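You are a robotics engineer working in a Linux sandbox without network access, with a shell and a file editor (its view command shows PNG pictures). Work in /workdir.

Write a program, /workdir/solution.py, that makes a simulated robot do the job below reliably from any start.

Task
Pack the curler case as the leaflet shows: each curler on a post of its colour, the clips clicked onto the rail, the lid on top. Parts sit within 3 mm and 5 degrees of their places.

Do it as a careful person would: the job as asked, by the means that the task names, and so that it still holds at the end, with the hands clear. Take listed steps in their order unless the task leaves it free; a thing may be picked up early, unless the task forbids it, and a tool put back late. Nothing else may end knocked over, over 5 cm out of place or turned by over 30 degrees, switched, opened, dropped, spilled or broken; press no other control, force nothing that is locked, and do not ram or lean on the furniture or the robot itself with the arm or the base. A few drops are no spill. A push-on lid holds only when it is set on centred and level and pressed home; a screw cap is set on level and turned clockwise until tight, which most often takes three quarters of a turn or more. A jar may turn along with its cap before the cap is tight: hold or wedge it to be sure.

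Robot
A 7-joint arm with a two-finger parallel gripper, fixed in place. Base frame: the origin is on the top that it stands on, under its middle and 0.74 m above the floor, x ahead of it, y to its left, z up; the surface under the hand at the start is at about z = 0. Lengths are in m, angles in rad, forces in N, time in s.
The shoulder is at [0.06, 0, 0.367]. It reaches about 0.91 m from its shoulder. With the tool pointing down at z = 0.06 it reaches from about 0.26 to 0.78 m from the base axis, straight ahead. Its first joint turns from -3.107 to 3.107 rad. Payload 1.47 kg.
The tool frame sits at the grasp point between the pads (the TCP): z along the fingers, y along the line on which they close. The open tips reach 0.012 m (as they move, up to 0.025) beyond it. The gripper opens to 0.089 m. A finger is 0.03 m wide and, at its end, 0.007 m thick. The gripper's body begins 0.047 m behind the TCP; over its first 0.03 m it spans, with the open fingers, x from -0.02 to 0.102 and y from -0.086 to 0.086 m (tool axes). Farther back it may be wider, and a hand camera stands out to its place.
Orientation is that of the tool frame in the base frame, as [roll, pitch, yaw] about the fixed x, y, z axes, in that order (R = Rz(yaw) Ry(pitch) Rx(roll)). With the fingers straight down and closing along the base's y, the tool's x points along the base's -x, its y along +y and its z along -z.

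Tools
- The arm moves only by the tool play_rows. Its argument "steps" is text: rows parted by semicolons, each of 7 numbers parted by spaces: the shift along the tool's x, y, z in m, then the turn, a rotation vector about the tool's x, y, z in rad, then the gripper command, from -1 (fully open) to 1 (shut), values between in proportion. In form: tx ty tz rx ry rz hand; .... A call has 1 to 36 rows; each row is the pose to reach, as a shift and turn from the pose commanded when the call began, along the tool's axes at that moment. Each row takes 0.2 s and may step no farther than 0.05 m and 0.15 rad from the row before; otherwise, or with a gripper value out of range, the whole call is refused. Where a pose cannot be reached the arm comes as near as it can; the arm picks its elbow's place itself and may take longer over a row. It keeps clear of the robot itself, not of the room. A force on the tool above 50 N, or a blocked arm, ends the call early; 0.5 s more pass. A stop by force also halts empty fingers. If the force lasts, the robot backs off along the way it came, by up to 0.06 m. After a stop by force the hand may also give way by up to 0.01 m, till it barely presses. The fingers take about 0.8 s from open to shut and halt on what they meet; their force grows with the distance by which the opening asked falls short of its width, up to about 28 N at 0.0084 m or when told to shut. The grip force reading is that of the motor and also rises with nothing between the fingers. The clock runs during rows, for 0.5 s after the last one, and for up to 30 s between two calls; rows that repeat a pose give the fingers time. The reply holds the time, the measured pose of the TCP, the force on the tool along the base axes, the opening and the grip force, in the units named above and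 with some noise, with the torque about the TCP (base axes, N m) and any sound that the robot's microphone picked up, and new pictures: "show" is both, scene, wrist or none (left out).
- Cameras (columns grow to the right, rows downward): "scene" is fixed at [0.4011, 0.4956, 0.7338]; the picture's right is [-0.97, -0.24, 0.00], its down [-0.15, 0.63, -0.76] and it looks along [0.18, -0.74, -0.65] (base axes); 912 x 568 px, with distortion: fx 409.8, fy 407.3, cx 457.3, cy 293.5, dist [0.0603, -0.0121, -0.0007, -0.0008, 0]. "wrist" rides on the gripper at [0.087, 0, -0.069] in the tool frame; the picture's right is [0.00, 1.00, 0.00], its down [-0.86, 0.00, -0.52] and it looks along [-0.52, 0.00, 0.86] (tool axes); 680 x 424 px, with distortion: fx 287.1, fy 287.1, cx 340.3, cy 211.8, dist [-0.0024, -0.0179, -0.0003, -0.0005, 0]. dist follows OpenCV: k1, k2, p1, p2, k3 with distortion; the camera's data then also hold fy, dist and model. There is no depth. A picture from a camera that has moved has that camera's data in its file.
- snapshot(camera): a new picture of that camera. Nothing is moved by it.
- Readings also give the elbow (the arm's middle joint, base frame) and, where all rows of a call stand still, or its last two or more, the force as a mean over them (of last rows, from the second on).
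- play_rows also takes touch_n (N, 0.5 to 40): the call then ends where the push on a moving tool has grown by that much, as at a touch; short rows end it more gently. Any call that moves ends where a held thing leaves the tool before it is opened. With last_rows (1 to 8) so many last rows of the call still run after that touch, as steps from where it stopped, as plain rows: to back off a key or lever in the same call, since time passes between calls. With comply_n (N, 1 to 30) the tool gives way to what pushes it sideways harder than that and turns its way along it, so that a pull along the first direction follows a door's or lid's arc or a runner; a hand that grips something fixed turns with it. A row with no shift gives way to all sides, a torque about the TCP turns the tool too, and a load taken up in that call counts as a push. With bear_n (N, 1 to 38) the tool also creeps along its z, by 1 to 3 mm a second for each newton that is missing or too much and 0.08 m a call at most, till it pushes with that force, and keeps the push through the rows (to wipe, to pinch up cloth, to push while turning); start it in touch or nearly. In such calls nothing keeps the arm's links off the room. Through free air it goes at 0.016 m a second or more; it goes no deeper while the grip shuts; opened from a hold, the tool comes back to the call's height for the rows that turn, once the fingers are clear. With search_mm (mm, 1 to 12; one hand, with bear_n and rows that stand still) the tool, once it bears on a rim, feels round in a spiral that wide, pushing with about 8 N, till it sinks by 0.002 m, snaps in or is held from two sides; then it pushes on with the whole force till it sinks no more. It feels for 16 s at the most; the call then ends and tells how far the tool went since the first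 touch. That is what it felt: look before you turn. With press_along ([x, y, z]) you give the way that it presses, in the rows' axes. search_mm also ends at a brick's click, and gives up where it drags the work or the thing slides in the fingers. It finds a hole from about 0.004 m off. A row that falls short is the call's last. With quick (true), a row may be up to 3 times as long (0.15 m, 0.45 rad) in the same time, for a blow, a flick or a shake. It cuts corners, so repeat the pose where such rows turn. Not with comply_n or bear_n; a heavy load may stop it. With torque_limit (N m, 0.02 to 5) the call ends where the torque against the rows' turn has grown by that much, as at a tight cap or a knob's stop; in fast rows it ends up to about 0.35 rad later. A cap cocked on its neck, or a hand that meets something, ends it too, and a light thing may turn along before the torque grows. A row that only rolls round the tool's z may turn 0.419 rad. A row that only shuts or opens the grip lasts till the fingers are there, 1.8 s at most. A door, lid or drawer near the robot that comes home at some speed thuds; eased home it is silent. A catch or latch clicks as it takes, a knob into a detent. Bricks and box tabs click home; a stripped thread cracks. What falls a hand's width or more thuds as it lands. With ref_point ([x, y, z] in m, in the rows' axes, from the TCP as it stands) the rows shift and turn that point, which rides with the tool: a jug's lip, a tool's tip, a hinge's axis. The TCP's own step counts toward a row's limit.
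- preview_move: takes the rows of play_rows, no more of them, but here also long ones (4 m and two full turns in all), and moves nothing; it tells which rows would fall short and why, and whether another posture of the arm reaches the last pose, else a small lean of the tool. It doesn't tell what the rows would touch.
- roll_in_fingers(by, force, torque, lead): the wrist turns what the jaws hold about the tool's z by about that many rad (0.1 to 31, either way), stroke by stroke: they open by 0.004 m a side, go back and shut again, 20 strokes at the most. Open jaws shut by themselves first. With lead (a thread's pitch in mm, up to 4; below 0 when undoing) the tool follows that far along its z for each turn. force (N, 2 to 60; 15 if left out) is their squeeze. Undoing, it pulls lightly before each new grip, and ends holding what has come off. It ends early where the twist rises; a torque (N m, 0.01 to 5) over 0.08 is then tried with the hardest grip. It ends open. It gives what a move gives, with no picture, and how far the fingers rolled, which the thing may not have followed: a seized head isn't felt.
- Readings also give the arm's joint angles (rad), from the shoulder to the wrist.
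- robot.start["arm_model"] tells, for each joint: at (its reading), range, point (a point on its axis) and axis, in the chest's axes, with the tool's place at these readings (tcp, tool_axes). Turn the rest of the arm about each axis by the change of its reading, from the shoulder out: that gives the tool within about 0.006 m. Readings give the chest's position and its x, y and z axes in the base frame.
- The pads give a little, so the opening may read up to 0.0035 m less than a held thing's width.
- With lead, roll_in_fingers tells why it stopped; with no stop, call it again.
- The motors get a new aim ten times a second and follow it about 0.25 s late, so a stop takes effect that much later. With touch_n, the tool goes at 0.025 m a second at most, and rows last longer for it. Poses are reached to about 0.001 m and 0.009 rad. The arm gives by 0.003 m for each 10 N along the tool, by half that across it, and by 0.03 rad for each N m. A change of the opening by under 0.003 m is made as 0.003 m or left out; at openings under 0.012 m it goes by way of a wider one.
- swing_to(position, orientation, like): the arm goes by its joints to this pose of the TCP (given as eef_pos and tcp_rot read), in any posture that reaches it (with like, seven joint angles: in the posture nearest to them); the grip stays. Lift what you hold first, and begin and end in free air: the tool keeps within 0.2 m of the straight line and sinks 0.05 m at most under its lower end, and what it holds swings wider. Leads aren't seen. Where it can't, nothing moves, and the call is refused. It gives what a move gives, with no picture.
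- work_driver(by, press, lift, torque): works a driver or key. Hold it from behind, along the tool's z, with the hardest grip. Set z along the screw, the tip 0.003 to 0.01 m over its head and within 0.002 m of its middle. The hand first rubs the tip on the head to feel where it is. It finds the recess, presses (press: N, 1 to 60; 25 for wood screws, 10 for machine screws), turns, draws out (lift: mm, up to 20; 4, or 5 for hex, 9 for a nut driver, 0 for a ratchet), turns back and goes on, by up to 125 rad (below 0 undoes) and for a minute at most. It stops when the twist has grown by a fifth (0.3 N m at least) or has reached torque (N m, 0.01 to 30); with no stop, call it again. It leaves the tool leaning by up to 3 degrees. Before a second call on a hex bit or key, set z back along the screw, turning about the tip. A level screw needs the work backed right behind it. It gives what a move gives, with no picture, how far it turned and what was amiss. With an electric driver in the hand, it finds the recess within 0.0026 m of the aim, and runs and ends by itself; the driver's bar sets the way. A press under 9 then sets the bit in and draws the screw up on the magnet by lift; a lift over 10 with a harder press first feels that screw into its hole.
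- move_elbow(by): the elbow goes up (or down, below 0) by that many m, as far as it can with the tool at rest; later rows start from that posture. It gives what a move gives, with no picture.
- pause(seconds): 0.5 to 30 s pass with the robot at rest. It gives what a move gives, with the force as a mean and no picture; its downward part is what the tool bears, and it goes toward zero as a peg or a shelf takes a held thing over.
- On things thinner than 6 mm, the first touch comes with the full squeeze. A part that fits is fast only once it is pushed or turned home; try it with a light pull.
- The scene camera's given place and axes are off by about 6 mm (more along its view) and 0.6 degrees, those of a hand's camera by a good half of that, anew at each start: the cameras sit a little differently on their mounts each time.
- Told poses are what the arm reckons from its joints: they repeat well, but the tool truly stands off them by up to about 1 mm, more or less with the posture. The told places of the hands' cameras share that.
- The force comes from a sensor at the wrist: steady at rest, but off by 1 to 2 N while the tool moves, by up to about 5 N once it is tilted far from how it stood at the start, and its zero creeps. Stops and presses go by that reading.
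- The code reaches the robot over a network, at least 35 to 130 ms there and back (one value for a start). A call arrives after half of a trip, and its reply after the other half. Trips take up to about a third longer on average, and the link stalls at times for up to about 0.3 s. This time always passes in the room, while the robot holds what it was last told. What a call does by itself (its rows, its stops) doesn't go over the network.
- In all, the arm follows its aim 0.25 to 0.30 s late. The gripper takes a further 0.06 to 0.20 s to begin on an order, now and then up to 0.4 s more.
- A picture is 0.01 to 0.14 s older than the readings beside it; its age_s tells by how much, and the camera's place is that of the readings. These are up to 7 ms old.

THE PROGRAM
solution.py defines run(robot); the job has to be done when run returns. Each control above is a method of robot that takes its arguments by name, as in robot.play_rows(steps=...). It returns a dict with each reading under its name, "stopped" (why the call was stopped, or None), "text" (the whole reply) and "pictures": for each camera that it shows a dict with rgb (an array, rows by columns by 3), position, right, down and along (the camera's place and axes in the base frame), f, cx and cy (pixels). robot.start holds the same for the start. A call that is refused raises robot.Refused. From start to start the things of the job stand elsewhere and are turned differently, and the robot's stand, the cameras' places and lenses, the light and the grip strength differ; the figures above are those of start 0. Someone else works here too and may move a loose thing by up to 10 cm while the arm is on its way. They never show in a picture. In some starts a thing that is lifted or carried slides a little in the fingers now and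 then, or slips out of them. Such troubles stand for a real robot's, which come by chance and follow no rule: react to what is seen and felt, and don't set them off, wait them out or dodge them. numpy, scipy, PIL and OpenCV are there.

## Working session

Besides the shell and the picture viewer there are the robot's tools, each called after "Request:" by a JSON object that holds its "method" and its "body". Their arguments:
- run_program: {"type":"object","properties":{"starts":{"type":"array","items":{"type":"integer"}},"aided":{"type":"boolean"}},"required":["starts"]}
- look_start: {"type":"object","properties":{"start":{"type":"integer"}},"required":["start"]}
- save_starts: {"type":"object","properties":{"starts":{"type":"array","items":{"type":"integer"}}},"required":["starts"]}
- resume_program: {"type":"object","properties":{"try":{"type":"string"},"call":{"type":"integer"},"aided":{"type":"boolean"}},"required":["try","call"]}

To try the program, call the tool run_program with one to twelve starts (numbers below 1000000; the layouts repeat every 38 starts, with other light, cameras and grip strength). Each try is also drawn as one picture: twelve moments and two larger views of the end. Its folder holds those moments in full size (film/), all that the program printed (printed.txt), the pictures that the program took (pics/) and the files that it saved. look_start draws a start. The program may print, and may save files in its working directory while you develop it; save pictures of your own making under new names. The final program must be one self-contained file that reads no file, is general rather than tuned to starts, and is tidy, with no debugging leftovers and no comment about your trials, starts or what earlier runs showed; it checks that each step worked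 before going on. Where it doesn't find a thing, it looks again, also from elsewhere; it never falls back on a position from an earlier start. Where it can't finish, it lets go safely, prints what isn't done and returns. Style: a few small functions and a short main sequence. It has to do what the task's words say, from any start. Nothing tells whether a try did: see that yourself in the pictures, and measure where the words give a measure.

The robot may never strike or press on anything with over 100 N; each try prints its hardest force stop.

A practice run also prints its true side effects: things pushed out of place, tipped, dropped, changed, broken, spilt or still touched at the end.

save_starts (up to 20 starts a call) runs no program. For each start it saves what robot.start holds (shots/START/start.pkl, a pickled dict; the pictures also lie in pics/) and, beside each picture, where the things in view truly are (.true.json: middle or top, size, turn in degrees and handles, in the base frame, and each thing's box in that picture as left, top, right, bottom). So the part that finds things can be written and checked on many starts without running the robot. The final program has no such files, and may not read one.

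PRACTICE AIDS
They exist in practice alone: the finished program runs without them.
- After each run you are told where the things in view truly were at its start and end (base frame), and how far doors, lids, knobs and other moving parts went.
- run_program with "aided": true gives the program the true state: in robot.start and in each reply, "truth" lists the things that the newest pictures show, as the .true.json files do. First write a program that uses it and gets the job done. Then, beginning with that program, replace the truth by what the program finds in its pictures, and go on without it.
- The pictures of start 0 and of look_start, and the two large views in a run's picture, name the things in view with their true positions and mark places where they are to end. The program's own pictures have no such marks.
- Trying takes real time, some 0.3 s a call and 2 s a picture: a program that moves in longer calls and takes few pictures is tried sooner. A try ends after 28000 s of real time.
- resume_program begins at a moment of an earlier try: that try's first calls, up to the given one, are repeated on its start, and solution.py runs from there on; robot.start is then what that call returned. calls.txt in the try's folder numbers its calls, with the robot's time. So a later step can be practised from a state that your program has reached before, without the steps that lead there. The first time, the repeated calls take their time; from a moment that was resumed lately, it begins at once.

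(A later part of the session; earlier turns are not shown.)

```bash
cd /workdir/dev/src; cat 1_parts.py; cat 2_see.py
```

```text
"""Pack the curler case: curlers onto the posts of their colour, clips onto the rail, lid on top.

Poses are 4x4 matrices in the base frame; a part's frame has its origin in the middle of its foot.
"""
from collections import defaultdict
from contextlib import suppress
from dataclasses import dataclass
from itertools import chain, combinations, product

import cv2
import numpy as np
from numpy import cos, pi, radians, sin
from numpy.linalg import inv, norm
from scipy.ndimage import binary_fill_holes
from scipy.optimize import least_squares
from scipy.spatial import ConvexHull
from scipy.spatial.transform import Rotation


class Trouble(Exception):
    """A step did not work."""


# ---------------------------------------------------------------- geometry

def pose(x=0.0, y=0.0, z=0.0, rx=0.0, ry=0.0, rz=0.0):
    """The pose with this shift and this rotation vector."""
    T = np.eye(4)
    T[:3, :3] = cv2.Rodrigues(np.array([rx, ry, rz], float))[0]
    T[:3, 3] = x, y, z
    return T


def numbers(T):
    """Shift and rotation vector of a pose."""
    return np.r_[T[:3, 3], Rotation.from_matrix(T[:3, :3]).as_rotvec()]


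def apply(T, points):
    return np.asarray(points) @ T[:3, :3].T + T[:3, 3]


def box(xs, ys, zs):
    return np.array(list(product(xs, ys, zs)), float)


def disc(radius, z, n=20):
    a = np.arange(n) * 2 * pi / n
    return np.c_[radius * cos(a), radius * sin(a), np.full(n, z)]


def prism(outline, half_length):
    """An x-z outline drawn out along y."""
    return np.array([(x, y, z) for x, z in outline for y in (-half_length, half_length)])


def wrap(angle):
    return (angle + pi) % (2 * pi) - pi


def tip_depth(opening):
    """How far the finger tips reach beyond the TCP; they swing on links."""
    return np.sqrt(0.0547 ** 2 - (opening / 2 - 0.0094) ** 2) - 0.030


DOWN = pose(rx=pi)
SHOULDER = np.array([0.06, 0, 0.367])
WIDE_OPEN, JAW_ROOM = 0.089, 0.008
JOINT_LIMITS = np.array([(-3, 3), (-1.9, 1.95), (-1, 1), (0.55, 3.1), (-1.7, 1.7), (0.1, 3), (-2.9, 2.9)])


# ---------------------------------------------------------------- the parts' shapes and colours

@dataclass
class Grip:
    tool: np.ndarray        # the tool's pose in the part's frame
    width: float
    cost: float
    packs: bool = True      # leaves the part's foot free, so that it can be packed
    main: bool = True       # the best of those from its direction
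    rough: bool = False     # does not match the part's faces, so the part may turn as the jaws close


@dataclass(eq=False)
class Kind:
    name: str
    colour: str
    pieces: list            # convex pieces in that colour
    body: np.ndarray        # corners of the whole part
    rests: list             # ways in which it can rest, upright first
    symmetry: int           # it looks the same after this fraction of a turn about its z
    grips: list
    entry: float            # how far above its place it may first touch the case
    presses: tuple = ()     # forces with which it is pressed home, in turn
    faces: tuple = ()       # outlines of flat faces that are not in its colour, anticlockwise from outside

    @property
    def like_turns(self):
        return np.array([pose(rz=2 * pi * i / self.symmetry) for i in range(self.symmetry)])


@dataclass(eq=False)
class Thing:
    kind: Kind
    pose: np.ndarray

    @property
    def middle(self):
        return self.coloured.mean(0)

    @property
    def body(self):
        return apply(self.pose, self.kind.body)

    @property
    def coloured(self):
        return apply(self.pose, np.concatenate(self.kind.pieces))

    @property
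    def solids(self):
        return [self.body] if self.kind is LID else [apply(self.pose, piece) for piece in self.kind.pieces]

    def moved(self, change, frame=np.eye(4)):
        return Thing(self.kind, frame @ change @ inv(frame) @ self.pose)

    @property
    def upright(self):
        return self.pose[2, 2] > 0.97

    def resembles(self, other):
        """Whether the other is of the same kind, and lies nearly in the same place and way."""
        if other.kind is not self.kind or norm(other.middle - self.middle) > 0.005:
            return False
        return min(norm(numbers(inv(other.pose) @ self.pose @ turn)[3:]) for turn in self.kind.like_turns) < 0.3


def packing_grip(height, turn, pitch, width, cost):
    """A grip from above whose finger tips end at this height on the part's axis."""
    return Grip(pose(z=height, rz=turn) @ DOWN @ pose(ry=pitch) @ pose(z=-tip_depth(width)), width, cost)


def righting_grips(body, heights, closing, width):
    """Grips all round one line of closing, deep and shallow, that do not reach past the part; best height first."""
    grips, sides = [], np.r_[np.eye(3), -np.eye(3)]
    offsets = sorted(box(np.linspace(-0.009, 0.009, 7), [0], np.linspace(-0.003, 0.009, 7)),
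                     key=lambda offset: 0.3 * abs(offset[0]) - offset[2])
    edges = np.array(offsets)[:, None] + box((-0.015, 0.015), [0], [0])
    for height, pitch in product(heights, np.arange(24) * pi / 12):
        frame = pose(z=height) @ closing @ pose(ry=pitch)
        ahead = sides[sides @ frame[:3, 2] > 0.2].T
        fit = edges[((apply(frame, edges) @ ahead).max(1) < (body @ ahead).max(0) - 0.0025).all(1)].mean(1)
        for aside, _, beyond in {*map(tuple, fit[:1]), *map(tuple, fit[fit[:, 2] < 0.0035][:1])}:
            cost = 2 - 100 * beyond + 30 * abs(aside) + 60 * abs(height - heights[0])
            grips.append(Grip(frame @ pose(aside, 0, beyond - tip_depth(width)), width, cost,
                              packs=False, main=height == heights[0] and beyond == fit[0, 2]))
    return grips


def rough_grips(thing, yaw):
    """Pinches from straight above, for a thing as it lies."""
    grips, solid = [], np.linspace(thing.body[:, None], thing.body, 5).reshape(-1, 3)
    for turn, aside, depth in product(yaw + np.arange(24) * pi / 12, (0, -0.005, 0.005, -0.01, 0.01), (0.009, 0.003)):
        frame = pose(*thing.middle, rz=turn) @ DOWN @ pose(aside, 0, depth)
        along, across, _ = apply(inv(frame), solid).T
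        across = across[abs(along) < 0.018]
        width = 0.002 * np.ceil(np.ptp(across) / 0.002)
        tool = inv(thing.pose) @ frame @ pose(0, across.min() + width / 2, -tip_depth(width))
        grips.append(Grip(tool, width, 3 + 100 * (width + abs(aside) - depth), packs=False, rough=True))
    return grips


def curler(colour, radius):
    body, width = np.r_[disc(radius, 0), disc(radius, 0.066)], 2 * radius + 0.001
    grips = [packing_grip(0.036, 0, radians(p), width, abs(p) / 15) for p in (0, -6, -12, -18, 10, 20, 30)]
    grips += righting_grips(body, [0.04, *np.arange(0.007, 0.06, 0.004)], pose(), width)
    grips += righting_grips(body, [0.033], pose(rx=pi / 2), 0.066)
    cap, hole = disc(radius - 0.0035, 0.066), disc(radius / 2, 0)[::-1]
    return Kind(colour + " curler", colour, [body], body, [pose(), pose(ry=pi / 2), DOWN], 24, grips,
                entry=0.048, faces=(cap, hole))


def clip():
    leg = [(0.0044, 0), (0.0112, 0), (0.012, 0.008), (0.0084, 0.021), (0.0028, 0.021), (0.0028, 0.003)]
    wing = [(0.004, 0.024), (0.007, 0.024), (0.0108, 0.037), (0.0079, 0.037)]
    pieces = [prism(outline, half) * (side, 1, 1) for outline, half in ((leg, 0.013), (wing, 0.009))
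              for side in (1, -1)]
    pieces.append(box((-0.0084, 0.0084), (-0.013, 0.013), (0.021, 0.024)))
    pitches = radians([0, 8, -8, 16, -16, 22, -22, 28, -28])
    grips = [packing_grip(0.0265 + 0.0084 * abs(sin(p)), 0, p, 0.018, 2 * abs(p)) for p in pitches]
    grips += [packing_grip(0.0265, pi / 2, p, 0.0215, 1.5 + 2 * abs(p)) for p in pitches]
    body = np.concatenate(pieces)
    grips += righting_grips(body, (0.014, 0.009, 0.019), pose(), 0.026)
    grips += righting_grips(body, (0.011,), pose(rz=pi / 2), 0.024)
    grips += righting_grips(body, (0.0185,), pose(rx=pi / 2), 0.037)
    return Kind("clip", "pink", pieces, body, [pose(), pose(ry=radians(92)), pose(rx=pi / 2), DOWN], 2, grips,
                entry=0.024, presses=(15, 22, 28, 33, 38, 38))


def lid():
    handle = box((-0.030, 0.030), (-0.006, 0.006), (0.077, 0.095))
    body = np.r_[box((-0.101, 0.101), (-0.081, 0.081), (0, 0.077)), handle]
    grips = [packing_grip(0.080 + 0.015 * abs(sin(p)), 0, p, 0.014, 3 * abs(p)) for p in radians([0, 8, -8, 16, -16, 24, -24])]
    return Kind("lid", "purple", [handle], body, [pose()], 2, grips, entry=0.013, presses=(20,))


HUES = {"purple": (241, 290, 0.29), "teal": (165, 201, 0.38), "orange": (14, 31, 0.48), "pink": (295, 358, 0.17)}
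PURPLE, TEAL, ORANGE = curler("purple", 0.018), curler("teal", 0.015), curler("orange", 0.012)
CLIP, LID = clip(), lid()
KINDS = PURPLE, TEAL, ORANGE, CLIP, LID
CAP_DOT = disc(0.005, 0.066)

# The case's frame: origin in the middle of its floor, x toward the rail, y toward the purple posts.
POSTS = [(kind, pose(x, y)) for kind, y in ((PURPLE, 0.048), (TEAL, -0.002), (ORANGE, -0.048))
         for x in (-0.068, -0.018, 0.032)]
BAYS = [(CLIP, pose(0.076, y, 0.0095)) for y in (0.051, 0.017, -0.017, -0.051)]
SLOTS = POSTS + BAYS + [(LID, pose())]      # in the leaflet's order
FLOOR_HEIGHT, BOARD_HEIGHT, POST_HEIGHT = 0.034, 0.012, 0.044
RING_RADII = {"purple": 0.012, "teal": 0.0106, "orange": 0.009}
BOARD_HALF, TRAY_HALF = np.array([0.35, 0.16]), np.array([0.106, 0.086])
CASE_BODIES = [
    box((-0.106, 0.106), (-0.086, 0.086), (-FLOOR_HEIGHT, 0)),                                      # base
    *(box((0.098, 0.106), (-0.086, 0.086), (0, 0.009)) * (side, 1, 1) for side in (1, -1)),         # rim
    *(box((-0.106, 0.106), (0.078, 0.086), (0, 0.009)) * (1, side, 1) for side in (1, -1)),
    box((-0.119, 0.119), (-0.03, 0.03), [-0.028]), box((-0.03, 0.03), (-0.099, 0.099), [-0.028]),   # stops
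    box((0.069, 0.083), (-0.071, 0.071), (0, 0.030)),                                               # rail
    *(apply(T, np.r_[disc(radius, 0, 12), disc(radius, POST_HEIGHT, 12)])                           # posts
      for kind, T in POSTS for radius in [RING_RADII[kind.colour] - 0.004])]
# The hand keeps off the table, the board, the side on which the leaflet stands, and the robot's own stand.
SURROUNDINGS = [box((-2, 2), (-2, 2), [-FLOOR_HEIGHT - BOARD_HEIGHT]), box((-0.35, 0.35), (-0.16, 0.16), [-FLOOR_HEIGHT]),
                np.r_[box((-0.3, 0.3), (0.18, 0.5), [-FLOOR_HEIGHT]), box((-0.3, 0.3), (0.32, 0.5), [0.19])]]
STAND = [box((-0.15, 0.165), (-0.17, 0.17), [0.105]), disc(0.08, 0.45) + (0.06, 0, 0)]


def near_board(case, points, margin):
    return (abs(apply(inv(case), points)[..., :2]) < BOARD_HALF + margin).all(-1)


def laid(kind, T, z):
    """A part at pose T, raised or lowered till it rests on this height."""
    return Thing(kind, pose(z=z - apply(T, kind.body)[:, 2].min()) @ T)


# ---------------------------------------------------------------- seeing

COARSE_STEPS, FINE_STEPS = (0.006, 0.003), (0.002, 0.001, 0.0005, 0.00025)
FLAT, FREE = (0, 1, 5), range(6)
TURNS = [pose(0, 0, 0, *turn) for turn in Rotation.random(60, random_state=0).as_rotvec()]
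QUARTER_TURNS = [pose(0, 0, 0, *turn) for turn in Rotation.create_group("O").as_rotvec()]


class View:
    """A picture of the hand's camera, sorted into the parts' colours."""

    def __init__(self, picture, mount):
        self.K = np.array([[picture["f"], 0, picture["cx"]],
                           [0, picture.get("fy", picture["f"]), picture["cy"]], [0, 0, 1]])
        self.told = np.eye(4)
        self.told[:3] = np.c_[picture["right"], picture["down"], picture["along"], picture["position"]]
        self.remount(mount)
        rgb = cv2.undistort(np.ascontiguousarray(picture["rgb"]), self.K, np.array(picture.get("dist", [0.0] * 5)))
        rgb = cv2.GaussianBlur(rgb.astype(np.float32), (0, 0), 0.8)
        hue = cv2.cvtColor(rgb / 255, cv2.COLOR_RGB2HSV)[..., 0]
        value, self.paleness = rgb.max(2), rgb.min(2)
        saturation = (value - self.paleness) / (value + 15)
        self.strength = {name: ((hue > low) & (hue < high) & (value > 30)) * saturation / least
                         for name, (low, high, least) in HUES.items()}
        self.masks = {name: strength > 1 for name, strength in self.strength.items()}
        self.masks["pink"] = binary_fill_holes(self.masks["pink"])      # takes in the clips' steel pins
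        self.white = (saturation < 0.2) & (value > 185)
        coloured = cv2.dilate(np.uint8(np.any(list(self.masks.values()), axis=0)), np.ones((3, 3))) > 0
        self.hidden = coloured | self.white | (value < 48)              # where something else may be in front
        self.size = np.array(hue.shape[::-1])

    def remount(self, mount):
        self.camera = self.told @ mount
        self.matrix = self.K @ inv(self.camera)[:3]

    def project(self, points):
        p = np.asarray(points) @ self.matrix[:, :3].T + self.matrix[:, 3]
        return p[..., :2] / np.maximum(p[..., 2:], 0.01)

    def at_height(self, pixels, z):
        rays = np.insert(np.array(pixels, float), 2, 1, axis=-1) @ (self.camera[:3, :3] @ inv(self.K)).T
        return self.camera[:3, 3] + rays * (z - self.camera[2, 3]) / np.minimum(rays[..., 2:], -0.05)

    def outline(self, bodies, grow=0):
        """The pixels that these convex bodies cover."""
        canvas = np.zeros(self.size[::-1], np.uint8)
        for body in bodies:
            cv2.fillConvexPoly(canvas, cv2.convexHull(self.project(body).round().astype(np.int32)), 1)
        return cv2.dilate(canvas, np.ones((2 * grow + 1,) * 2)) > 0


def blobs(mask, least):
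    """Middles of the mask's patches."""
    _, _, stats, middles = cv2.connectedComponentsWithStats(mask.astype(np.uint8))
    return middles[1:][stats[1:, 4] >= least]


def spot_case(view):
    """The case's rough pose from the pattern of coloured rings round its posts, or None."""
    seen = {name: view.at_height(blobs(view.strength[name] > 0.65, 8), FLOOR_HEIGHT + BOARD_HEIGHT)
            for name in RING_RADII}
    best, most = None, 6
    for orange, purple in product(seen["orange"], seen["purple"]):
        across, middle = purple - orange, (purple + orange) / 2
        if abs(norm(across) - 0.096) < 0.014 and len(seen["teal"]):
            for _, post in POSTS[:3]:
                case = pose(*middle, rz=np.arctan2(-across[0], across[1])) @ pose(-post[0, 3])
                errors = np.array([norm(seen[kind.colour] - (case @ T)[:3, 3], axis=1).min() for kind, T in POSTS])
                votes = np.clip(1 - (errors / 0.02) ** 2, 0, 1).sum()
                if votes > most:
                    best, most = case, votes
    return best


def find_ring(view, colour, T):
    """The pixel in the middle of the ring near pose T, from its edge on the bright floor; or None."""
    step, half, radius = 0.00025, 100, RING_RADII[colour]
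    to_world = T @ np.array([[step, 0, -half * step], [0, step, -half * step], [0, 0, 0], [0, 0, 1]])
    paleness, strength = (cv2.warpPerspective(layer, view.matrix @ to_world, (2 * half,) * 2,
                                              flags=cv2.INTER_LINEAR | cv2.WARP_INVERSE_MAP)
                          for layer in (view.paleness, view.strength[colour]))
    coloured = cv2.dilate(np.uint8(strength > 0.65), np.ones((11, 11)))
    slopes = np.gradient(cv2.GaussianBlur(paleness, (0, 0), 2))
    offsets = np.mgrid[-60:61, -60:61] + 1e-6
    distance = np.hypot(*offsets)
    circle = np.exp(-(distance - radius / step) ** 2)
    edge = sum(cv2.filter2D(slope * coloured, -1, offset / distance * circle / circle.sum())
               for slope, offset in zip(slopes, offsets))
    _, peak, _, centre = cv2.minMaxLoc(edge)
    return view.project((to_world @ np.r_[centre, 1])[:3]) if peak > 2 else None


def calibrate(views, case):
    """The camera's true mount and the case's pose, such that the rings agree in all views."""
    def unpack(x):
        return pose(*x[:6]), case @ pose(*x[6:9], rz=x[9])

    def misfit(x):
        mount, moved = unpack(x)
        for view in views:
            view.remount(mount)
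        errors = [view.project((moved @ T)[:3, 3]) - pixel for view, T, pixel in rings]
        return np.r_[np.ravel(errors), x[:3] / 0.004, x[3:6] / 0.004]

    x = np.zeros(10)
    for _ in range(2):
        rings = [(view, T, find_ring(view, kind.colour, unpack(x)[1] @ T)) for view in views for kind, T in POSTS]
        rings = [ring for ring in rings if ring[2] is not None]
        if len(rings) < 3 * len(views):
            raise Trouble("too few of the case's rings are seen")
        x = least_squares(misfit, x, loss="soft_l1", x_scale=0.001).x
    if np.median(abs(misfit(x))) > 1.5:
        raise Trouble("the views of the case disagree")
    return unpack(x)


class Match:
    """Tells how well a thing of one colour explains the views."""

    def __init__(self, colour, views, known=(), screens=()):
        """known: convex bodies of that colour which are accounted for; screens: bodies that may hide a thing."""
        self.votes, self.face_votes = {}, {}
        for view in views:
            self.votes[view] = np.where(view.hidden | view.outline(screens), -0.25, -1.0)
            self.votes[view][view.masks[colour]] = 1 - view.outline(known, 3)[view.masks[colour]]
            self.face_votes[view] = view.white * 0.5 - view.masks[colour]

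    def tally(self, thing):
        """The votes of all pixels that it would cover."""
        corners, votes = thing.coloured, [[]]
        faces = [apply(thing.pose, face) for face in thing.kind.faces]
        normals = [np.cross(face[1] - face[0], face[2] - face[0]) for face in faces]
        for view in self.votes:
            uv = view.project(corners)
            low = np.clip(uv.min(0), 0, view.size).astype(int)
            high = np.clip(uv.max(0) + 2, 0, view.size).astype(int)
            if (high <= low).any():
                continue
            canvas = np.zeros((high - low)[::-1], np.uint8)
            for piece in np.split(np.int32((uv - low) * 16), np.cumsum([len(p) for p in thing.kind.pieces])[:-1]):
                cv2.fillConvexPoly(canvas, cv2.convexHull(piece), 1, shift=4)
            for face, normal in zip(faces, normals):
                if normal @ (view.camera[:3, 3] - face[0]) > 0:
                    cv2.fillConvexPoly(canvas, np.int32((view.project(face) - low) * 16), 2, shift=4)
            window = slice(low[1], high[1]), slice(low[0], high[0])
            votes += [self.votes[view][window][canvas == 1], self.face_votes[view][window][canvas == 2]]
        return np.concatenate(votes)

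    def score(self, thing):
        return self.tally(thing).sum()

    def fits(self, thing):
        votes = self.tally(thing)
        return (votes > 0).sum() > max(0.15 * len(votes), 3.5 * (votes == -1).sum(), 150)

    def refine(self, thing, freedoms, steps, frame=None):
        """Climb to the best pose nearby. Freedoms: 0 to 2 shift, 3 to 5 turn; in a frame, or about its middle."""
        best, lever = self.score(thing), 0.35 * norm(np.ptp(thing.coloured, axis=0))
        for step in steps:
            for _ in range(8):
                before = best
                for i, sign in product(freedoms, (1, -1)):
                    change = pose(*np.eye(6)[i] * sign * (step if i < 3 else step / lever))
                    trial = thing.moved(change, pose(*thing.middle) if frame is None else frame)
                    score = self.score(trial)
                    if score > best:
                        thing, best = trial, score
                if best == before:
                    break
        return thing

    def best_of(self, things, count, freedoms, steps):
        likeliest = sorted(things, key=self.score)[-count:]
        return max((self.refine(thing, freedoms, steps) for thing in likeliest), key=self.score)

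    def resting(self, kind, rest, view, pixel, z):
        """The likeliest pose, at this pixel, of a part that rests at this height in this way."""
        things = [laid(kind, pose(rz=i * pi / 6) @ rest, z) for i in range(12)]
        things = [thing.moved(pose(*view.at_height(pixel, thing.middle[2]) - thing.middle)) for thing in things]
        thing = self.best_of(things, 3, FLAT, COARSE_STEPS)
        twins = [thing.moved(pose(rz=i * pi / 2), pose(*thing.middle)) for i in range(4)]
        return self.best_of(twins, 4, FLAT, (0.003, 0.0015, 0.0007))

    def propped(self, kind, view, pixel, z):
        """The likeliest pose, at this pixel, of a part that may lie anyhow; the lid keeps its handle up."""
        turns = [pose(rz=i * pi / 6) for i in range(6)] if kind is LID else TURNS
        things = [thing.moved(pose(*view.at_height(pixel, z + height) - thing.middle))
                  for thing in (Thing(kind, turn) for turn in turns[:12]) for height in np.arange(0, 0.17, 0.008)]
        thing = self.best_of(things, 3, FREE, COARSE_STEPS)
        for turns in () if kind is LID else (TURNS, QUARTER_TURNS, QUARTER_TURNS):
            axes = pose(*thing.middle - thing.pose[:3, 3]) @ thing.pose
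            things = [self.refine(thing.moved(turn, axes), (0, 1, 2), (0.005,)) for turn in turns]
            thing = self.best_of([thing, *things], 10, FREE, (0.004, 0.002))
            for turn in TURNS[:4]:
                thing = self.refine(thing, FREE, (0.0015,), pose(*thing.middle) @ turn @ pose(0.02))
        return self.refine(thing, FREE, FINE_STEPS)

    def explain(self, kinds, view, pixel, levels):
        """The likeliest thing at this pixel: one that rests on one of these levels, unless another is clearly better."""
        things = [self.resting(kind, rest, view, pixel, z) for kind in kinds for rest in kind.rests for z in levels]
        thing = max(things, key=lambda thing: self.score(thing) * (1.03 if thing.upright else 1))
        bar = self.score(thing) * (1.3 if thing.kind is LID else 1.12)
        if self.fits(thing) and self.score(self.refine(thing, FREE, (0.003, 0.0015))) < bar:
            return thing
        propped = max((self.propped(kind, view, pixel, min(levels)) for kind in kinds), key=self.score)
        return propped if self.score(propped) > bar else thing

    def thickest_patch(self, case, margin):
        """Half the width, the view and the pixel of the thickest patch near the board that is not accounted for."""
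        patches = [(0, None, None)]
        for view, votes in self.votes.items():
            pixels = np.argwhere(votes > 0)[:, ::-1]
            points = view.at_height(pixels, case[2, 3] - FLOOR_HEIGHT / 2)
            depth = apply(inv(view.camera), points)[:, 2]
            size = cv2.distanceTransform(np.uint8(votes > 0), cv2.DIST_L2, 3)[votes > 0]
            size *= near_board(case, points, margin) & (size * depth / view.K[0, 0] > 0.004)
            if size.any():
                patches.append((size.max(), view, pixels[size.argmax()]))
        return max(patches, key=lambda patch: patch[0])

    def account_for(self, view, covered):
        self.votes[view][covered & (self.votes[view] > 0)] = 0


class Scene:
    """What is known of the table: the case, the parts packed in it and the loose ones."""

    def __init__(self, case):
        self.case, self.packed, self.loose, self.just_surveyed = case, [], [], False
        self.failed = []        # tool poses of moves that went wrong
        self.board_z, self.yaw = case[2, 3] - FLOOR_HEIGHT, np.arctan2(case[1, 0], case[0, 0])

    def open_slots(self):
        slots = [(kind, self.case @ T) for kind, T in SLOTS]
        return [(kind, T) for kind, T in slots
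                if not any(t.kind is kind and norm(t.pose[:3, 3] - T[:3, 3]) < 0.01 for t in self.packed)]

    def fills_slot(self, thing, within):
        return any(kind is thing.kind and abs(thing.pose[:3, 3] - T[:3, 3]).max() < within for kind, T in self.open_slots())

    def forget(self, thing):
        (self.loose if thing in self.loose else self.packed).remove(thing)

    def in_tray(self, thing):
        """Whether some of the thing is over the case's floor."""
        points = np.linspace(thing.middle, thing.body, 4).reshape(-1, 3)
        return (abs(apply(inv(self.case), points)[:, :2]) < TRAY_HALF).all(1).any()

    def ground(self, point):
        """The height of the case's floor, the board or the table at this point."""
        offset = abs(apply(inv(self.case), point)[:2])
        return self.case[2, 3] - FLOOR_HEIGHT * any(offset > TRAY_HALF) - BOARD_HEIGHT * any(offset > BOARD_HALF)

    def missing(self, kind):
        return sum(k is kind for k, _ in SLOTS) - sum(thing.kind is kind for thing in self.packed + self.loose)

    def match(self, colour, views, but=None, screens=None):
        others = [thing for thing in self.packed + self.loose if thing is not but]
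        known = [thing.coloured for thing in others if thing.kind.colour == colour]
        known += [apply(self.case @ T, disc(RING_RADII[colour], 0)) for kind, T in POSTS if kind.colour == colour]
        if colour == "pink":        # the red dots on the curlers' caps pass for pink
            known += [apply(thing.pose, CAP_DOT) for thing in others if thing.kind.faces]
        if screens is None:
            screens = [apply(self.case, body) for body in CASE_BODIES] + [t.body for t in others if t.kind is LID]
        return Match(colour, views, known, screens)

    def scan(self, views):
        """Add the parts that these views show to the loose ones: first those on the board, then those beside it."""
        for colour in HUES:
            match = self.match(colour, views)
            for margin in [0.005] * 8 + [0.06] * 3 + [0.2] * 3:
                kinds = [kind for kind in KINDS if kind.colour == colour and self.missing(kind) > 0]
                size, view, pixel = match.thickest_patch(self.case, margin) if kinds else (0, None, None)
                if not size:
                    continue
                levels = {self.ground(view.at_height(pixel, self.board_z + height)) for height in (0.01, 0.04, 0.08)}
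                thing = match.explain(kinds, view, pixel, levels)
                height = thing.body[:, 2].min() - self.ground(thing.middle)
                if match.fits(thing) and (near_board(self.case, thing.middle, 0) or abs(height) < 0.015):
                    self.loose.append(thing)
                    for each in views:
                        match.account_for(each, each.outline([thing.coloured], 3))
                match.account_for(view, np.hypot(*(np.indices(view.size[::-1]).T - pixel[::-1]).T) < 2 * size)

    def review(self, views):
        """Strike off the packed things that these views do not bear out, unless the lid lies over them."""
        if not any(thing.kind is LID and self.in_tray(thing) for thing in self.loose):
            self.packed = [t for t in self.packed if self.match(t.kind.colour, views, but=t).fits(t)]

    def recheck(self, thing, view):
        """The loose thing as this view shows it; it and its neighbours must be where they were."""
        match = self.match(thing.kind.colour, [view], but=thing)
        round_from_above = thing.upright and thing.kind.faces
        seen = match.refine(thing, (0, 1) if round_from_above else FLAT, FINE_STEPS)
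        shift, turn = norm(seen.middle - thing.middle), norm(numbers(seen.pose @ inv(thing.pose))[3:])
        if not match.fits(seen) or shift > 0.006 or turn > 0.2:
            raise Trouble(f"the {thing.kind.name} is no longer where it was")
        for colour in HUES if not self.just_surveyed else ():
            size, _, pixel = self.match(colour, [view]).thickest_patch(self.case, 0)
            if size and norm(view.at_height(pixel, thing.middle[2]) - thing.middle) < 0.13:
                raise Trouble(f"something {colour} has turned up near the {thing.kind.name}")
        return seen

    def shows(self, thing, views):
        """Whether the views show a packed thing in its place."""
        match = self.match(thing.kind.colour, views, but=thing)
        seen = match.refine(thing, (0, 1, 2) if len(views) > 1 else (0, 1), FINE_STEPS)
        return match.fits(seen) and abs(seen.middle - thing.middle).max() < 0.003
```

```bash
cd /workdir/dev/src; cat 3_arm.py 4_plan.py
```

```text
# ---------------------------------------------------------------- the arm

def heading(T):
    """Where the tool's x would point if the tool were set straight down."""
    return np.arctan2(T[..., 1, 0] + T[..., 0, 1], T[..., 0, 0] - T[..., 1, 1])


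def split(T):
    """Bearing from the shoulder, distance, height, the tool's turn from that bearing, and its lean (2)."""
    x, y, z = T[:3, 3] - SHOULDER
    bearing = np.arctan2(y, x)
    turn = wrap(heading(T) - bearing)
    return np.r_[bearing, np.hypot(x, y), z, turn, numbers(pose(rz=-bearing) @ T @ DOWN @ pose(rz=-turn))[3:5]]


def join(bearing, distance, z, turn, lean_x=0.0, lean_y=0.0):
    return pose(*SHOULDER, rz=bearing) @ pose(distance, 0, z, lean_x, lean_y) @ pose(rz=turn) @ DOWN


def solve_joints(model, poses):
    """Joint angles, with the elbow upright, for many tool poses; NaN where there are none."""
    poses, free = np.array(poses), [0, 1, 3, 4, 5, 6]
    joints = np.tile([0, 0.3, 0, 1.9, 0, 1.0, 0], (len(poses), 1))
    joints[:, 0] = np.arctan2(poses[:, 1, 3], poses[:, 0, 3] - SHOULDER[0])
    joints[:, 6] = wrap(joints[:, 0] - heading(poses))
    for _ in range(25):
        turn, shift, axes, pivots = Rotation.identity(len(poses)), np.array([SHOULDER * (0, 0, 1)]), [], []
        for angle, axis, point in zip((joints - model["at"]).T, model["axis"], model["point"]):
            axes.append(turn.apply(axis))
            pivots.append(shift + turn.apply(point))
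            turn = turn * Rotation.from_rotvec(np.outer(angle, axis))
            shift = pivots[-1] - turn.apply(point)
        tcp = shift + turn.apply(model["tcp"])
        turn = turn * Rotation.from_matrix(np.transpose(model["tool_axes"]))
        error = np.c_[poses[:, :3, 3] - tcp, 0.3 * (Rotation.from_matrix(poses[:, :3, :3]) * turn.inv()).as_rotvec()]
        J = np.stack([np.c_[np.cross(axes[i], tcp - pivots[i]), 0.3 * axes[i]] for i in free], axis=1)
        step = np.linalg.solve(J @ J.transpose(0, 2, 1) + 1e-4 * np.eye(6), J @ error[..., None])[..., 0]
        joints[:, free] += np.clip(step, -0.3, 0.3)
    joints[norm(error, axis=1) > 0.001] = np.nan
    return joints


def strain(model, poses):
    """A cost that grows as these tool poses bring joints near limits or singularities; inf beyond them."""
    joints = solve_joints(model, poses)
    spare = np.minimum(joints - JOINT_LIMITS[:, 0], JOINT_LIMITS[:, 1] - joints)
    return np.where((spare > 0).all(1), (np.clip(1 - spare / 0.3, 0, 1) ** 2).sum(1), np.inf)


def hand_points(opening):
    """Points on the outside of the fingers, the gripper, its camera and the wrist, in the tool's frame."""
    fingers = [box(np.linspace(-0.015, 0.015, 5), np.array([-1, 1]) * (opening / 2 + out), [tip_depth(opening) - up])
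               for out, up in ((0, 0), (0.007, 0), (0.011, 0.015), (0.011, 0.027), (0.017, 0.042), (0.035, 0.060))]
    body = box((-0.022, 0.022), np.linspace(-1, 1, 7) * (opening / 2 + 0.042), (-0.043, -0.077))
    camera = box((0.05, 0.07, 0.088, 0.106), (-0.024, 0, 0.024), (-0.058, -0.09))
    back = box((-0.04, -0.058), (-0.025, 0, 0.025), (-0.072, -0.098, -0.125))
    wrist = [disc(0.04 - z / 12, z, 10) for z in (-0.12, -0.15, -0.18, -0.24, -0.3)]
    return np.concatenate([*fingers, body, camera, back, *wrist])


class Hand:
    """Moves the tool, works its jaws and takes its pictures."""

    def __init__(self, robot):
        self.robot, self.model, self.mount, self.opening = robot, robot.start["arm_model"], np.eye(4), WIDE_OPEN
        self.snaps = 0
        self.read(robot.start)
        self.aim = self.tool

    def read(self, reply):
        self.reply = reply
        self.snaps += "snap" in reply["text"] or "click" in reply["text"]
        self.tool = pose(*reply["eef_pos"], *Rotation.from_euler("xyz", reply["tcp_rot"]).as_rotvec())

    def call(self, control, **arguments):
        try:
            self.read(control(**arguments))
        except self.robot.Refused as refusal:
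            raise Trouble(f"the robot refused a move: {refusal}") from refusal

    def play(self, poses, **options):
        """One call with a row for each pose. Tells why it was stopped, if it was."""
        command = np.clip(1 - 2 * self.opening / WIDE_OPEN, -1, 1)
        rows = (np.r_[numbers(inv(self.aim) @ T), command] for T in poses)
        self.call(self.robot.play_rows, steps=";".join(" ".join(f"{v:.5f}" for v in row) for row in rows), **options)
        miss = numbers(inv(poses[-1]) @ self.tool)
        followed = not self.reply["stopped"] and "bear_n" not in options and norm(miss[:3]) < 0.003
        self.aim = poses[-1] @ pose(*miss / 2) if followed else self.tool
        return self.reply["stopped"]

    def glide(self, target, pace=0.03, **options):
        """Go to a pose by rows. Tells why that was stopped, if it was."""
        start, end = split(self.aim), split(target)
        bearing, _, _, turn, *lean = abs(end - start)
        way = norm(target[:3, 3] - self.aim[:3, 3])
        angle = np.hypot(bearing + turn, norm(lean))
        if way < 0.0007 and angle < 0.01:
            return None
        count = int(max(way / pace, angle / 0.12)) + 1
        path = [join(*row) for row in np.linspace(start, end, count + 1)[1:]] + [target] * 2
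        for first in range(0, len(path), 22):
            if self.play(path[first:first + 22], **options):
                return self.reply["stopped"]
        return None

    def is_at(self, target):
        miss = numbers(inv(target) @ self.tool)
        return norm(miss[:3]) < 0.005 and norm(miss[3:]) < 0.04

    def move(self, target, **options):
        stopped = self.glide(target, **options)
        if stopped or not self.is_at(target):
            raise Trouble(stopped or "the arm fell short")

    def swing(self, target):
        """Go to a pose by the joints, which also sets the elbow upright."""
        joints = solve_joints(self.model, [target])[0]
        if np.isnan(joints).any():
            raise Trouble("a pose is out of reach")
        self.call(self.robot.swing_to, position=target[:3, 3].tolist(), like=joints.tolist(),
                  orientation=Rotation.from_matrix(target[:3, :3]).as_euler("xyz").tolist())
        self.aim = self.tool

    def travel(self, target):
        """Go to a pose in free air, and arrive with the elbow upright if that can be done."""
        stopped = self.glide(target)
        if stopped:
            raise Trouble(stopped)
        if not self.is_at(target) or abs(self.reply["joint angles"][2]) > 0.35:
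            with suppress(Trouble):
                self.swing(pose(z=0.04) @ target)
            self.move(target)

    def bear(self, force, seconds, **options):
        """Push straight down with this force; unless told otherwise, give way sideways."""
        self.play([self.aim] * round(seconds / 0.2), bear_n=force, press_along=(-self.aim[2, :3]).tolist(),
                  **(options or {"comply_n": 2}))

    def set_jaws(self, opening):
        self.opening = opening
        self.play([self.aim])

    @property
    def holding(self):
        return self.opening == 0 and self.reply["finger_gap"] > 0.008

    def look(self):
        return View(self.robot.snapshot(camera="wrist")["pictures"]["wrist"], self.mount)


# ---------------------------------------------------------------- planning

@dataclass
class Move:
    cost: float
    thing: Thing
    start: np.ndarray       # its pose, turned to suit the grip
    grip: Grip
    goal: np.ndarray


def columns(bodies):
    """Convex bodies filled up from below: the faces and the bounds of each."""
    bodies = [np.r_[body, body * (1, 1, 0) - (0, 0, 1)] for body in bodies]
    return [(np.unique(ConvexHull(body).equations.round(6), axis=0), body.min(0), body.max(0)) for body in bodies]


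def clearance(poses, points, obstacles, most=0.02):
    """For each pose, how near these points of it come to the obstacles, up to the most that matters."""
    placed = (np.array(poses) @ np.insert(points, 3, 1, axis=1).T).transpose(1, 0, 2).reshape(4, -1)
    room = np.full(placed.shape[1], most)
    for faces, low, high in obstacles:
        near = np.flatnonzero(placed[2] < high[2] + most)
        for axis in (0, 1):
            near = near[abs(placed[axis, near] - (low + high)[axis] / 2) < (high - low)[axis] / 2 + most]
        room[near] = np.minimum(room[near], (faces @ placed[:, near]).max(0))
    return room.reshape(len(poses), -1).min(1)


class Planner:
    """Chooses tool poses that the arm reaches and that keep the hand clear of all but the given things."""

    def __init__(self, hand, scene, but=()):
        self.model, self.scene = hand.model, scene
        on_board = [apply(scene.case, body) for body in CASE_BODIES]
        on_board += [solid for thing in scene.packed + scene.loose if thing not in but for solid in thing.solids]
        self.on_board = columns(on_board)
        self.obstacles = self.on_board + columns([apply(scene.case, body) for body in SURROUNDINGS] + STAND)
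        self.travel_z = max(scene.board_z + 0.1, *(body[:, 2].max() for body in on_board)) + 0.015

    def above(self, T, points):
        """This pose, raised till these points of it pass over everything."""
        return pose(z=max(0, self.travel_z - apply(T, points)[:, 2].min())) @ T

    def in_sight(self, thing, view):
        """Whether the upper half of the thing lies open to this view."""
        lines = [np.linspace(corner, view.camera[:3, 3], 60) for corner in thing.coloured if corner[2] > thing.middle[2]]
        return np.mean([clearance([np.eye(4)], line, self.on_board) > 0 for line in lines]) > 0.7

    def costs(self, poses, opening, lowest=np.inf, most_roll=0.15):
        """The cost of bringing the tool down to each pose, with a load that reaches so low; inf where it cannot be."""
        points, roll = hand_points(opening), abs(poses[:, 2, 1])
        costs = np.where((poses[:, 2, 2] < -0.4) & (roll < most_roll), 10 * roll, np.inf)
        for good in np.array_split(np.flatnonzero(costs < np.inf), len(poses) // 10000 + 1):
            room = clearance(poses[good], points, self.obstacles) if len(good) else np.empty(0)
            costs[good] += np.where(room > 0.001, 2 * np.exp(-room / 0.004), np.inf)
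        good = costs < np.inf
        if good.any():
            low, high = poses[good], poses[good]
            lowest = np.minimum(np.broadcast_to(lowest, len(poses))[good], (low[:, 2, :3] @ points.T).min(1) + low[:, 2, 3])
            high[:, 2, 3] += np.maximum(0, self.travel_z - lowest)
            costs[good] += strain(self.model, np.r_[low, high]).reshape(2, -1).max(0)
            for T in self.scene.failed:
                costs[good] += 2 * ((abs(low - T) * (1, 1, 1, 10)).max((1, 2)) < 0.1)
        return costs

    def grip_costs(self, kind, grips, poses, most_roll=0.15):
        """The cost for each grip, pose of a part and like turn of it; and the poses so turned."""
        turned = np.array(poses)[:, None] @ kind.like_turns
        lowest = np.repeat([apply(T, kind.body)[:, 2].min() for T in poses], kind.symmetry)
        costs = np.zeros((len(grips), len(poses), kind.symmetry)) + [[[grip.cost / 2]] for grip in grips]
        for width in {grip.width for grip in grips}:
            rows = [i for i, grip in enumerate(grips) if grip.width == width]
            tools = np.array([turned @ grips[i].tool for i in rows])
            costs[rows] += self.costs(tools.reshape(-1, 4, 4), width + JAW_ROOM, np.tile(lowest, len(rows)),
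                                      most_roll).reshape(tools.shape[:3])
        return costs, turned

    def picks(self, thing, grips):
        """The cheapest ways to grip the thing, a few for each direction of the tool: cost, grip and turned pose."""
        costs, (starts,) = self.grip_costs(thing.kind, grips, [thing.pose], 0.75 if thing.kind is LID else 0.6)
        by_direction = defaultdict(list)
        for cost, i, turn in sorted((row.min(), i, row.argmin()) for i, row in enumerate(costs)):
            if cost < np.inf:
                by_direction[tuple(grips[i].tool[:3, :3].round(2).flat)].append((cost, grips[i], starts[turn]))
        return [pick for picks in by_direction.values() for pick in picks[:2]]

    def best_move(self, thing, picks, goals, later=0.0):
        """The cheapest way to take the thing to one of the goals, each with some later cost; or None."""
        if not (picks and goals):
            return None
        costs, ends = self.grip_costs(thing.kind, [grip for _, grip, _ in picks], goals)
        for row, (cost, grip, start) in zip(costs, picks):
            turns = abs(wrap(heading(ends @ grip.tool) - heading(start @ grip.tool)))
            row += cost + 0.15 * turns + np.reshape(later, (-1, 1))
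        i, j, k = np.unravel_index(costs.argmin(), costs.shape)
        return Move(costs.min(), thing, picks[i][2], picks[i][1], ends[j, k]) if costs.min() < np.inf else None

    def free_places(self, kind, rests, yaws, spacing, shun):
        """Poses of a part on the roomiest spots of the board, away from the things to shun."""
        spots = box(np.linspace(-0.31, 0.31, 32), np.linspace(-0.125, 0.125, 11), [-FLOOR_HEIGHT])
        room, spots, places = (BOARD_HALF - abs(spots[:, :2])).min(1), apply(self.scene.case, spots), []
        room = np.minimum(room, clearance([pose(*spot) for spot in spots], [(0, 0, 0)], self.on_board, most=0.15))
        for thing in shun:
            room[norm(spots - thing.middle, axis=1) < 0.13] = 0
        while room.max() > max(0.033, kind.body[:, 1].max() + 0.012):
            spot = spots[room.argmax()]
            room[norm(spots - spot, axis=1) < spacing] = 0
            things = [laid(kind, pose(rz=yaw) @ rest, spot[2]) for rest, yaw in product(rests, yaws)]
            places += [pose(*(spot - thing.middle)[:2]) @ thing.pose for thing in things]
        return [T for T in places if clearance([T], kind.body, self.on_board) > 0.008]

    def place_costs(self, thing, places):
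        """Short ways are best, and spots well inside the board."""
        points = np.reshape([Thing(thing.kind, T).middle for T in places], (-1, 3))
        to_edge = (BOARD_HALF - abs(apply(inv(self.scene.case), points)[:, :2])).min(1)
        return 5 * norm(points - thing.middle, axis=1) + 20 * np.maximum(0, 0.1 - to_edge)

    def clear_away(self, thing, shun=()):
        """A way to stand the thing on a free spot; else to lay it where it can be stood up from; else to get it out."""
        kind, yaws = thing.kind, self.scene.yaw + np.arange(16) * pi / 8
        picks = self.picks(thing, kind.grips)
        standing = self.free_places(kind, [pose()], yaws[:max(1, 16 // kind.symmetry)], 0.045, shun)
        lying = self.free_places(kind, [T for T in kind.rests if abs(T[2, 2]) < 0.5], yaws, 0.075, shun)
        move = self.best_move(thing, picks, standing, self.place_costs(thing, standing))
        if not move and picks and standing and lying:
            grips = [grip for grip in kind.grips if grip.main]
            stand = (self.grip_costs(kind, grips, standing)[0].min(2) + self.place_costs(thing, standing)).min(1)
            later = np.minimum((self.grip_costs(kind, grips, lying)[0].min(2) + stand[:, None]).min(0), 20)
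            move = self.best_move(thing, picks, lying, later + self.place_costs(thing, lying))
        if not move and kind is not LID:
            picks = self.picks(thing, rough_grips(thing, self.scene.yaw))[:4]
            places = self.free_places(kind, [thing.pose], yaws[::4], 0.075, [thing, *shun])
            move = self.best_move(thing, picks, places, self.place_costs(thing, places))
        return move

    def view_pose(self, point, distance, heading, pitch):
        """A pose that aims the tool at the point, as nearly as it can from this direction."""
        changes = box(np.arange(-6, 7) * pi / 6, radians([0, -12, 12, -24, 24]), [0])
        poses = np.array([self.above(pose(*point, rz=heading + turn) @ DOWN @ pose(ry=pitch + tip) @ pose(z=-distance),
                                     hand_points(WIDE_OPEN)) for turn, tip, _ in changes])
        costs = self.costs(poses, WIDE_OPEN) + abs(changes) @ (2, 3, 0)
        if costs.min() == np.inf:
            raise Trouble("no view of that place is in reach")
        return poses[costs.argmin()]


def make_room(hand, scene, thing):
    """A move of one of the fewest neighbours that keep the jaws from the thing, or None."""
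    movable = [t for t in scene.loose + scene.packed if t is not thing and (t in scene.loose or t.kind is not CLIP)]
    near = sorted(movable, key=lambda t: norm(t.body - thing.middle, axis=1).min())[:6]
    grips = thing.kind.grips + (rough_grips(thing, scene.yaw) if thing.kind is not LID else [])
    for count in (1, 2, 3, 4, 6):
        for group in combinations(near, min(count, len(near))):
            if Planner(hand, scene, [thing, *group]).picks(thing, grips):
                for other in group:
                    move = Planner(hand, scene, [other]).clear_away(other, shun=[thing])
                    if move:
                        return move
    return None


def choose_move(hand, scene, kind, slot):
    """Pack a part if one can be packed; else move one that has fallen, is awkward to reach or is in the way."""
    things = list(filter(scene.in_tray, scene.loose)) or [thing for thing in scene.loose if thing.kind is kind]
    if not things:
        raise Trouble(f"no {kind.name} is to be seen")
    planners = {thing: Planner(hand, scene, [thing]) for thing in things}
    grips = [grip for grip in kind.grips if grip.packs]
    moves = [planners[t].best_move(t, planners[t].picks(t, grips), [slot]) for t in things if t.kind is kind and t.upright]
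    if any(moves):
        return min(filter(None, moves), key=lambda move: move.cost)
    for move in chain((planners[t].clear_away(t) for t in things), (make_room(hand, scene, t) for t in things)):
        if move:
            return move
    raise Trouble(f"the {things[0].kind.name} cannot be gripped where it lies")
```

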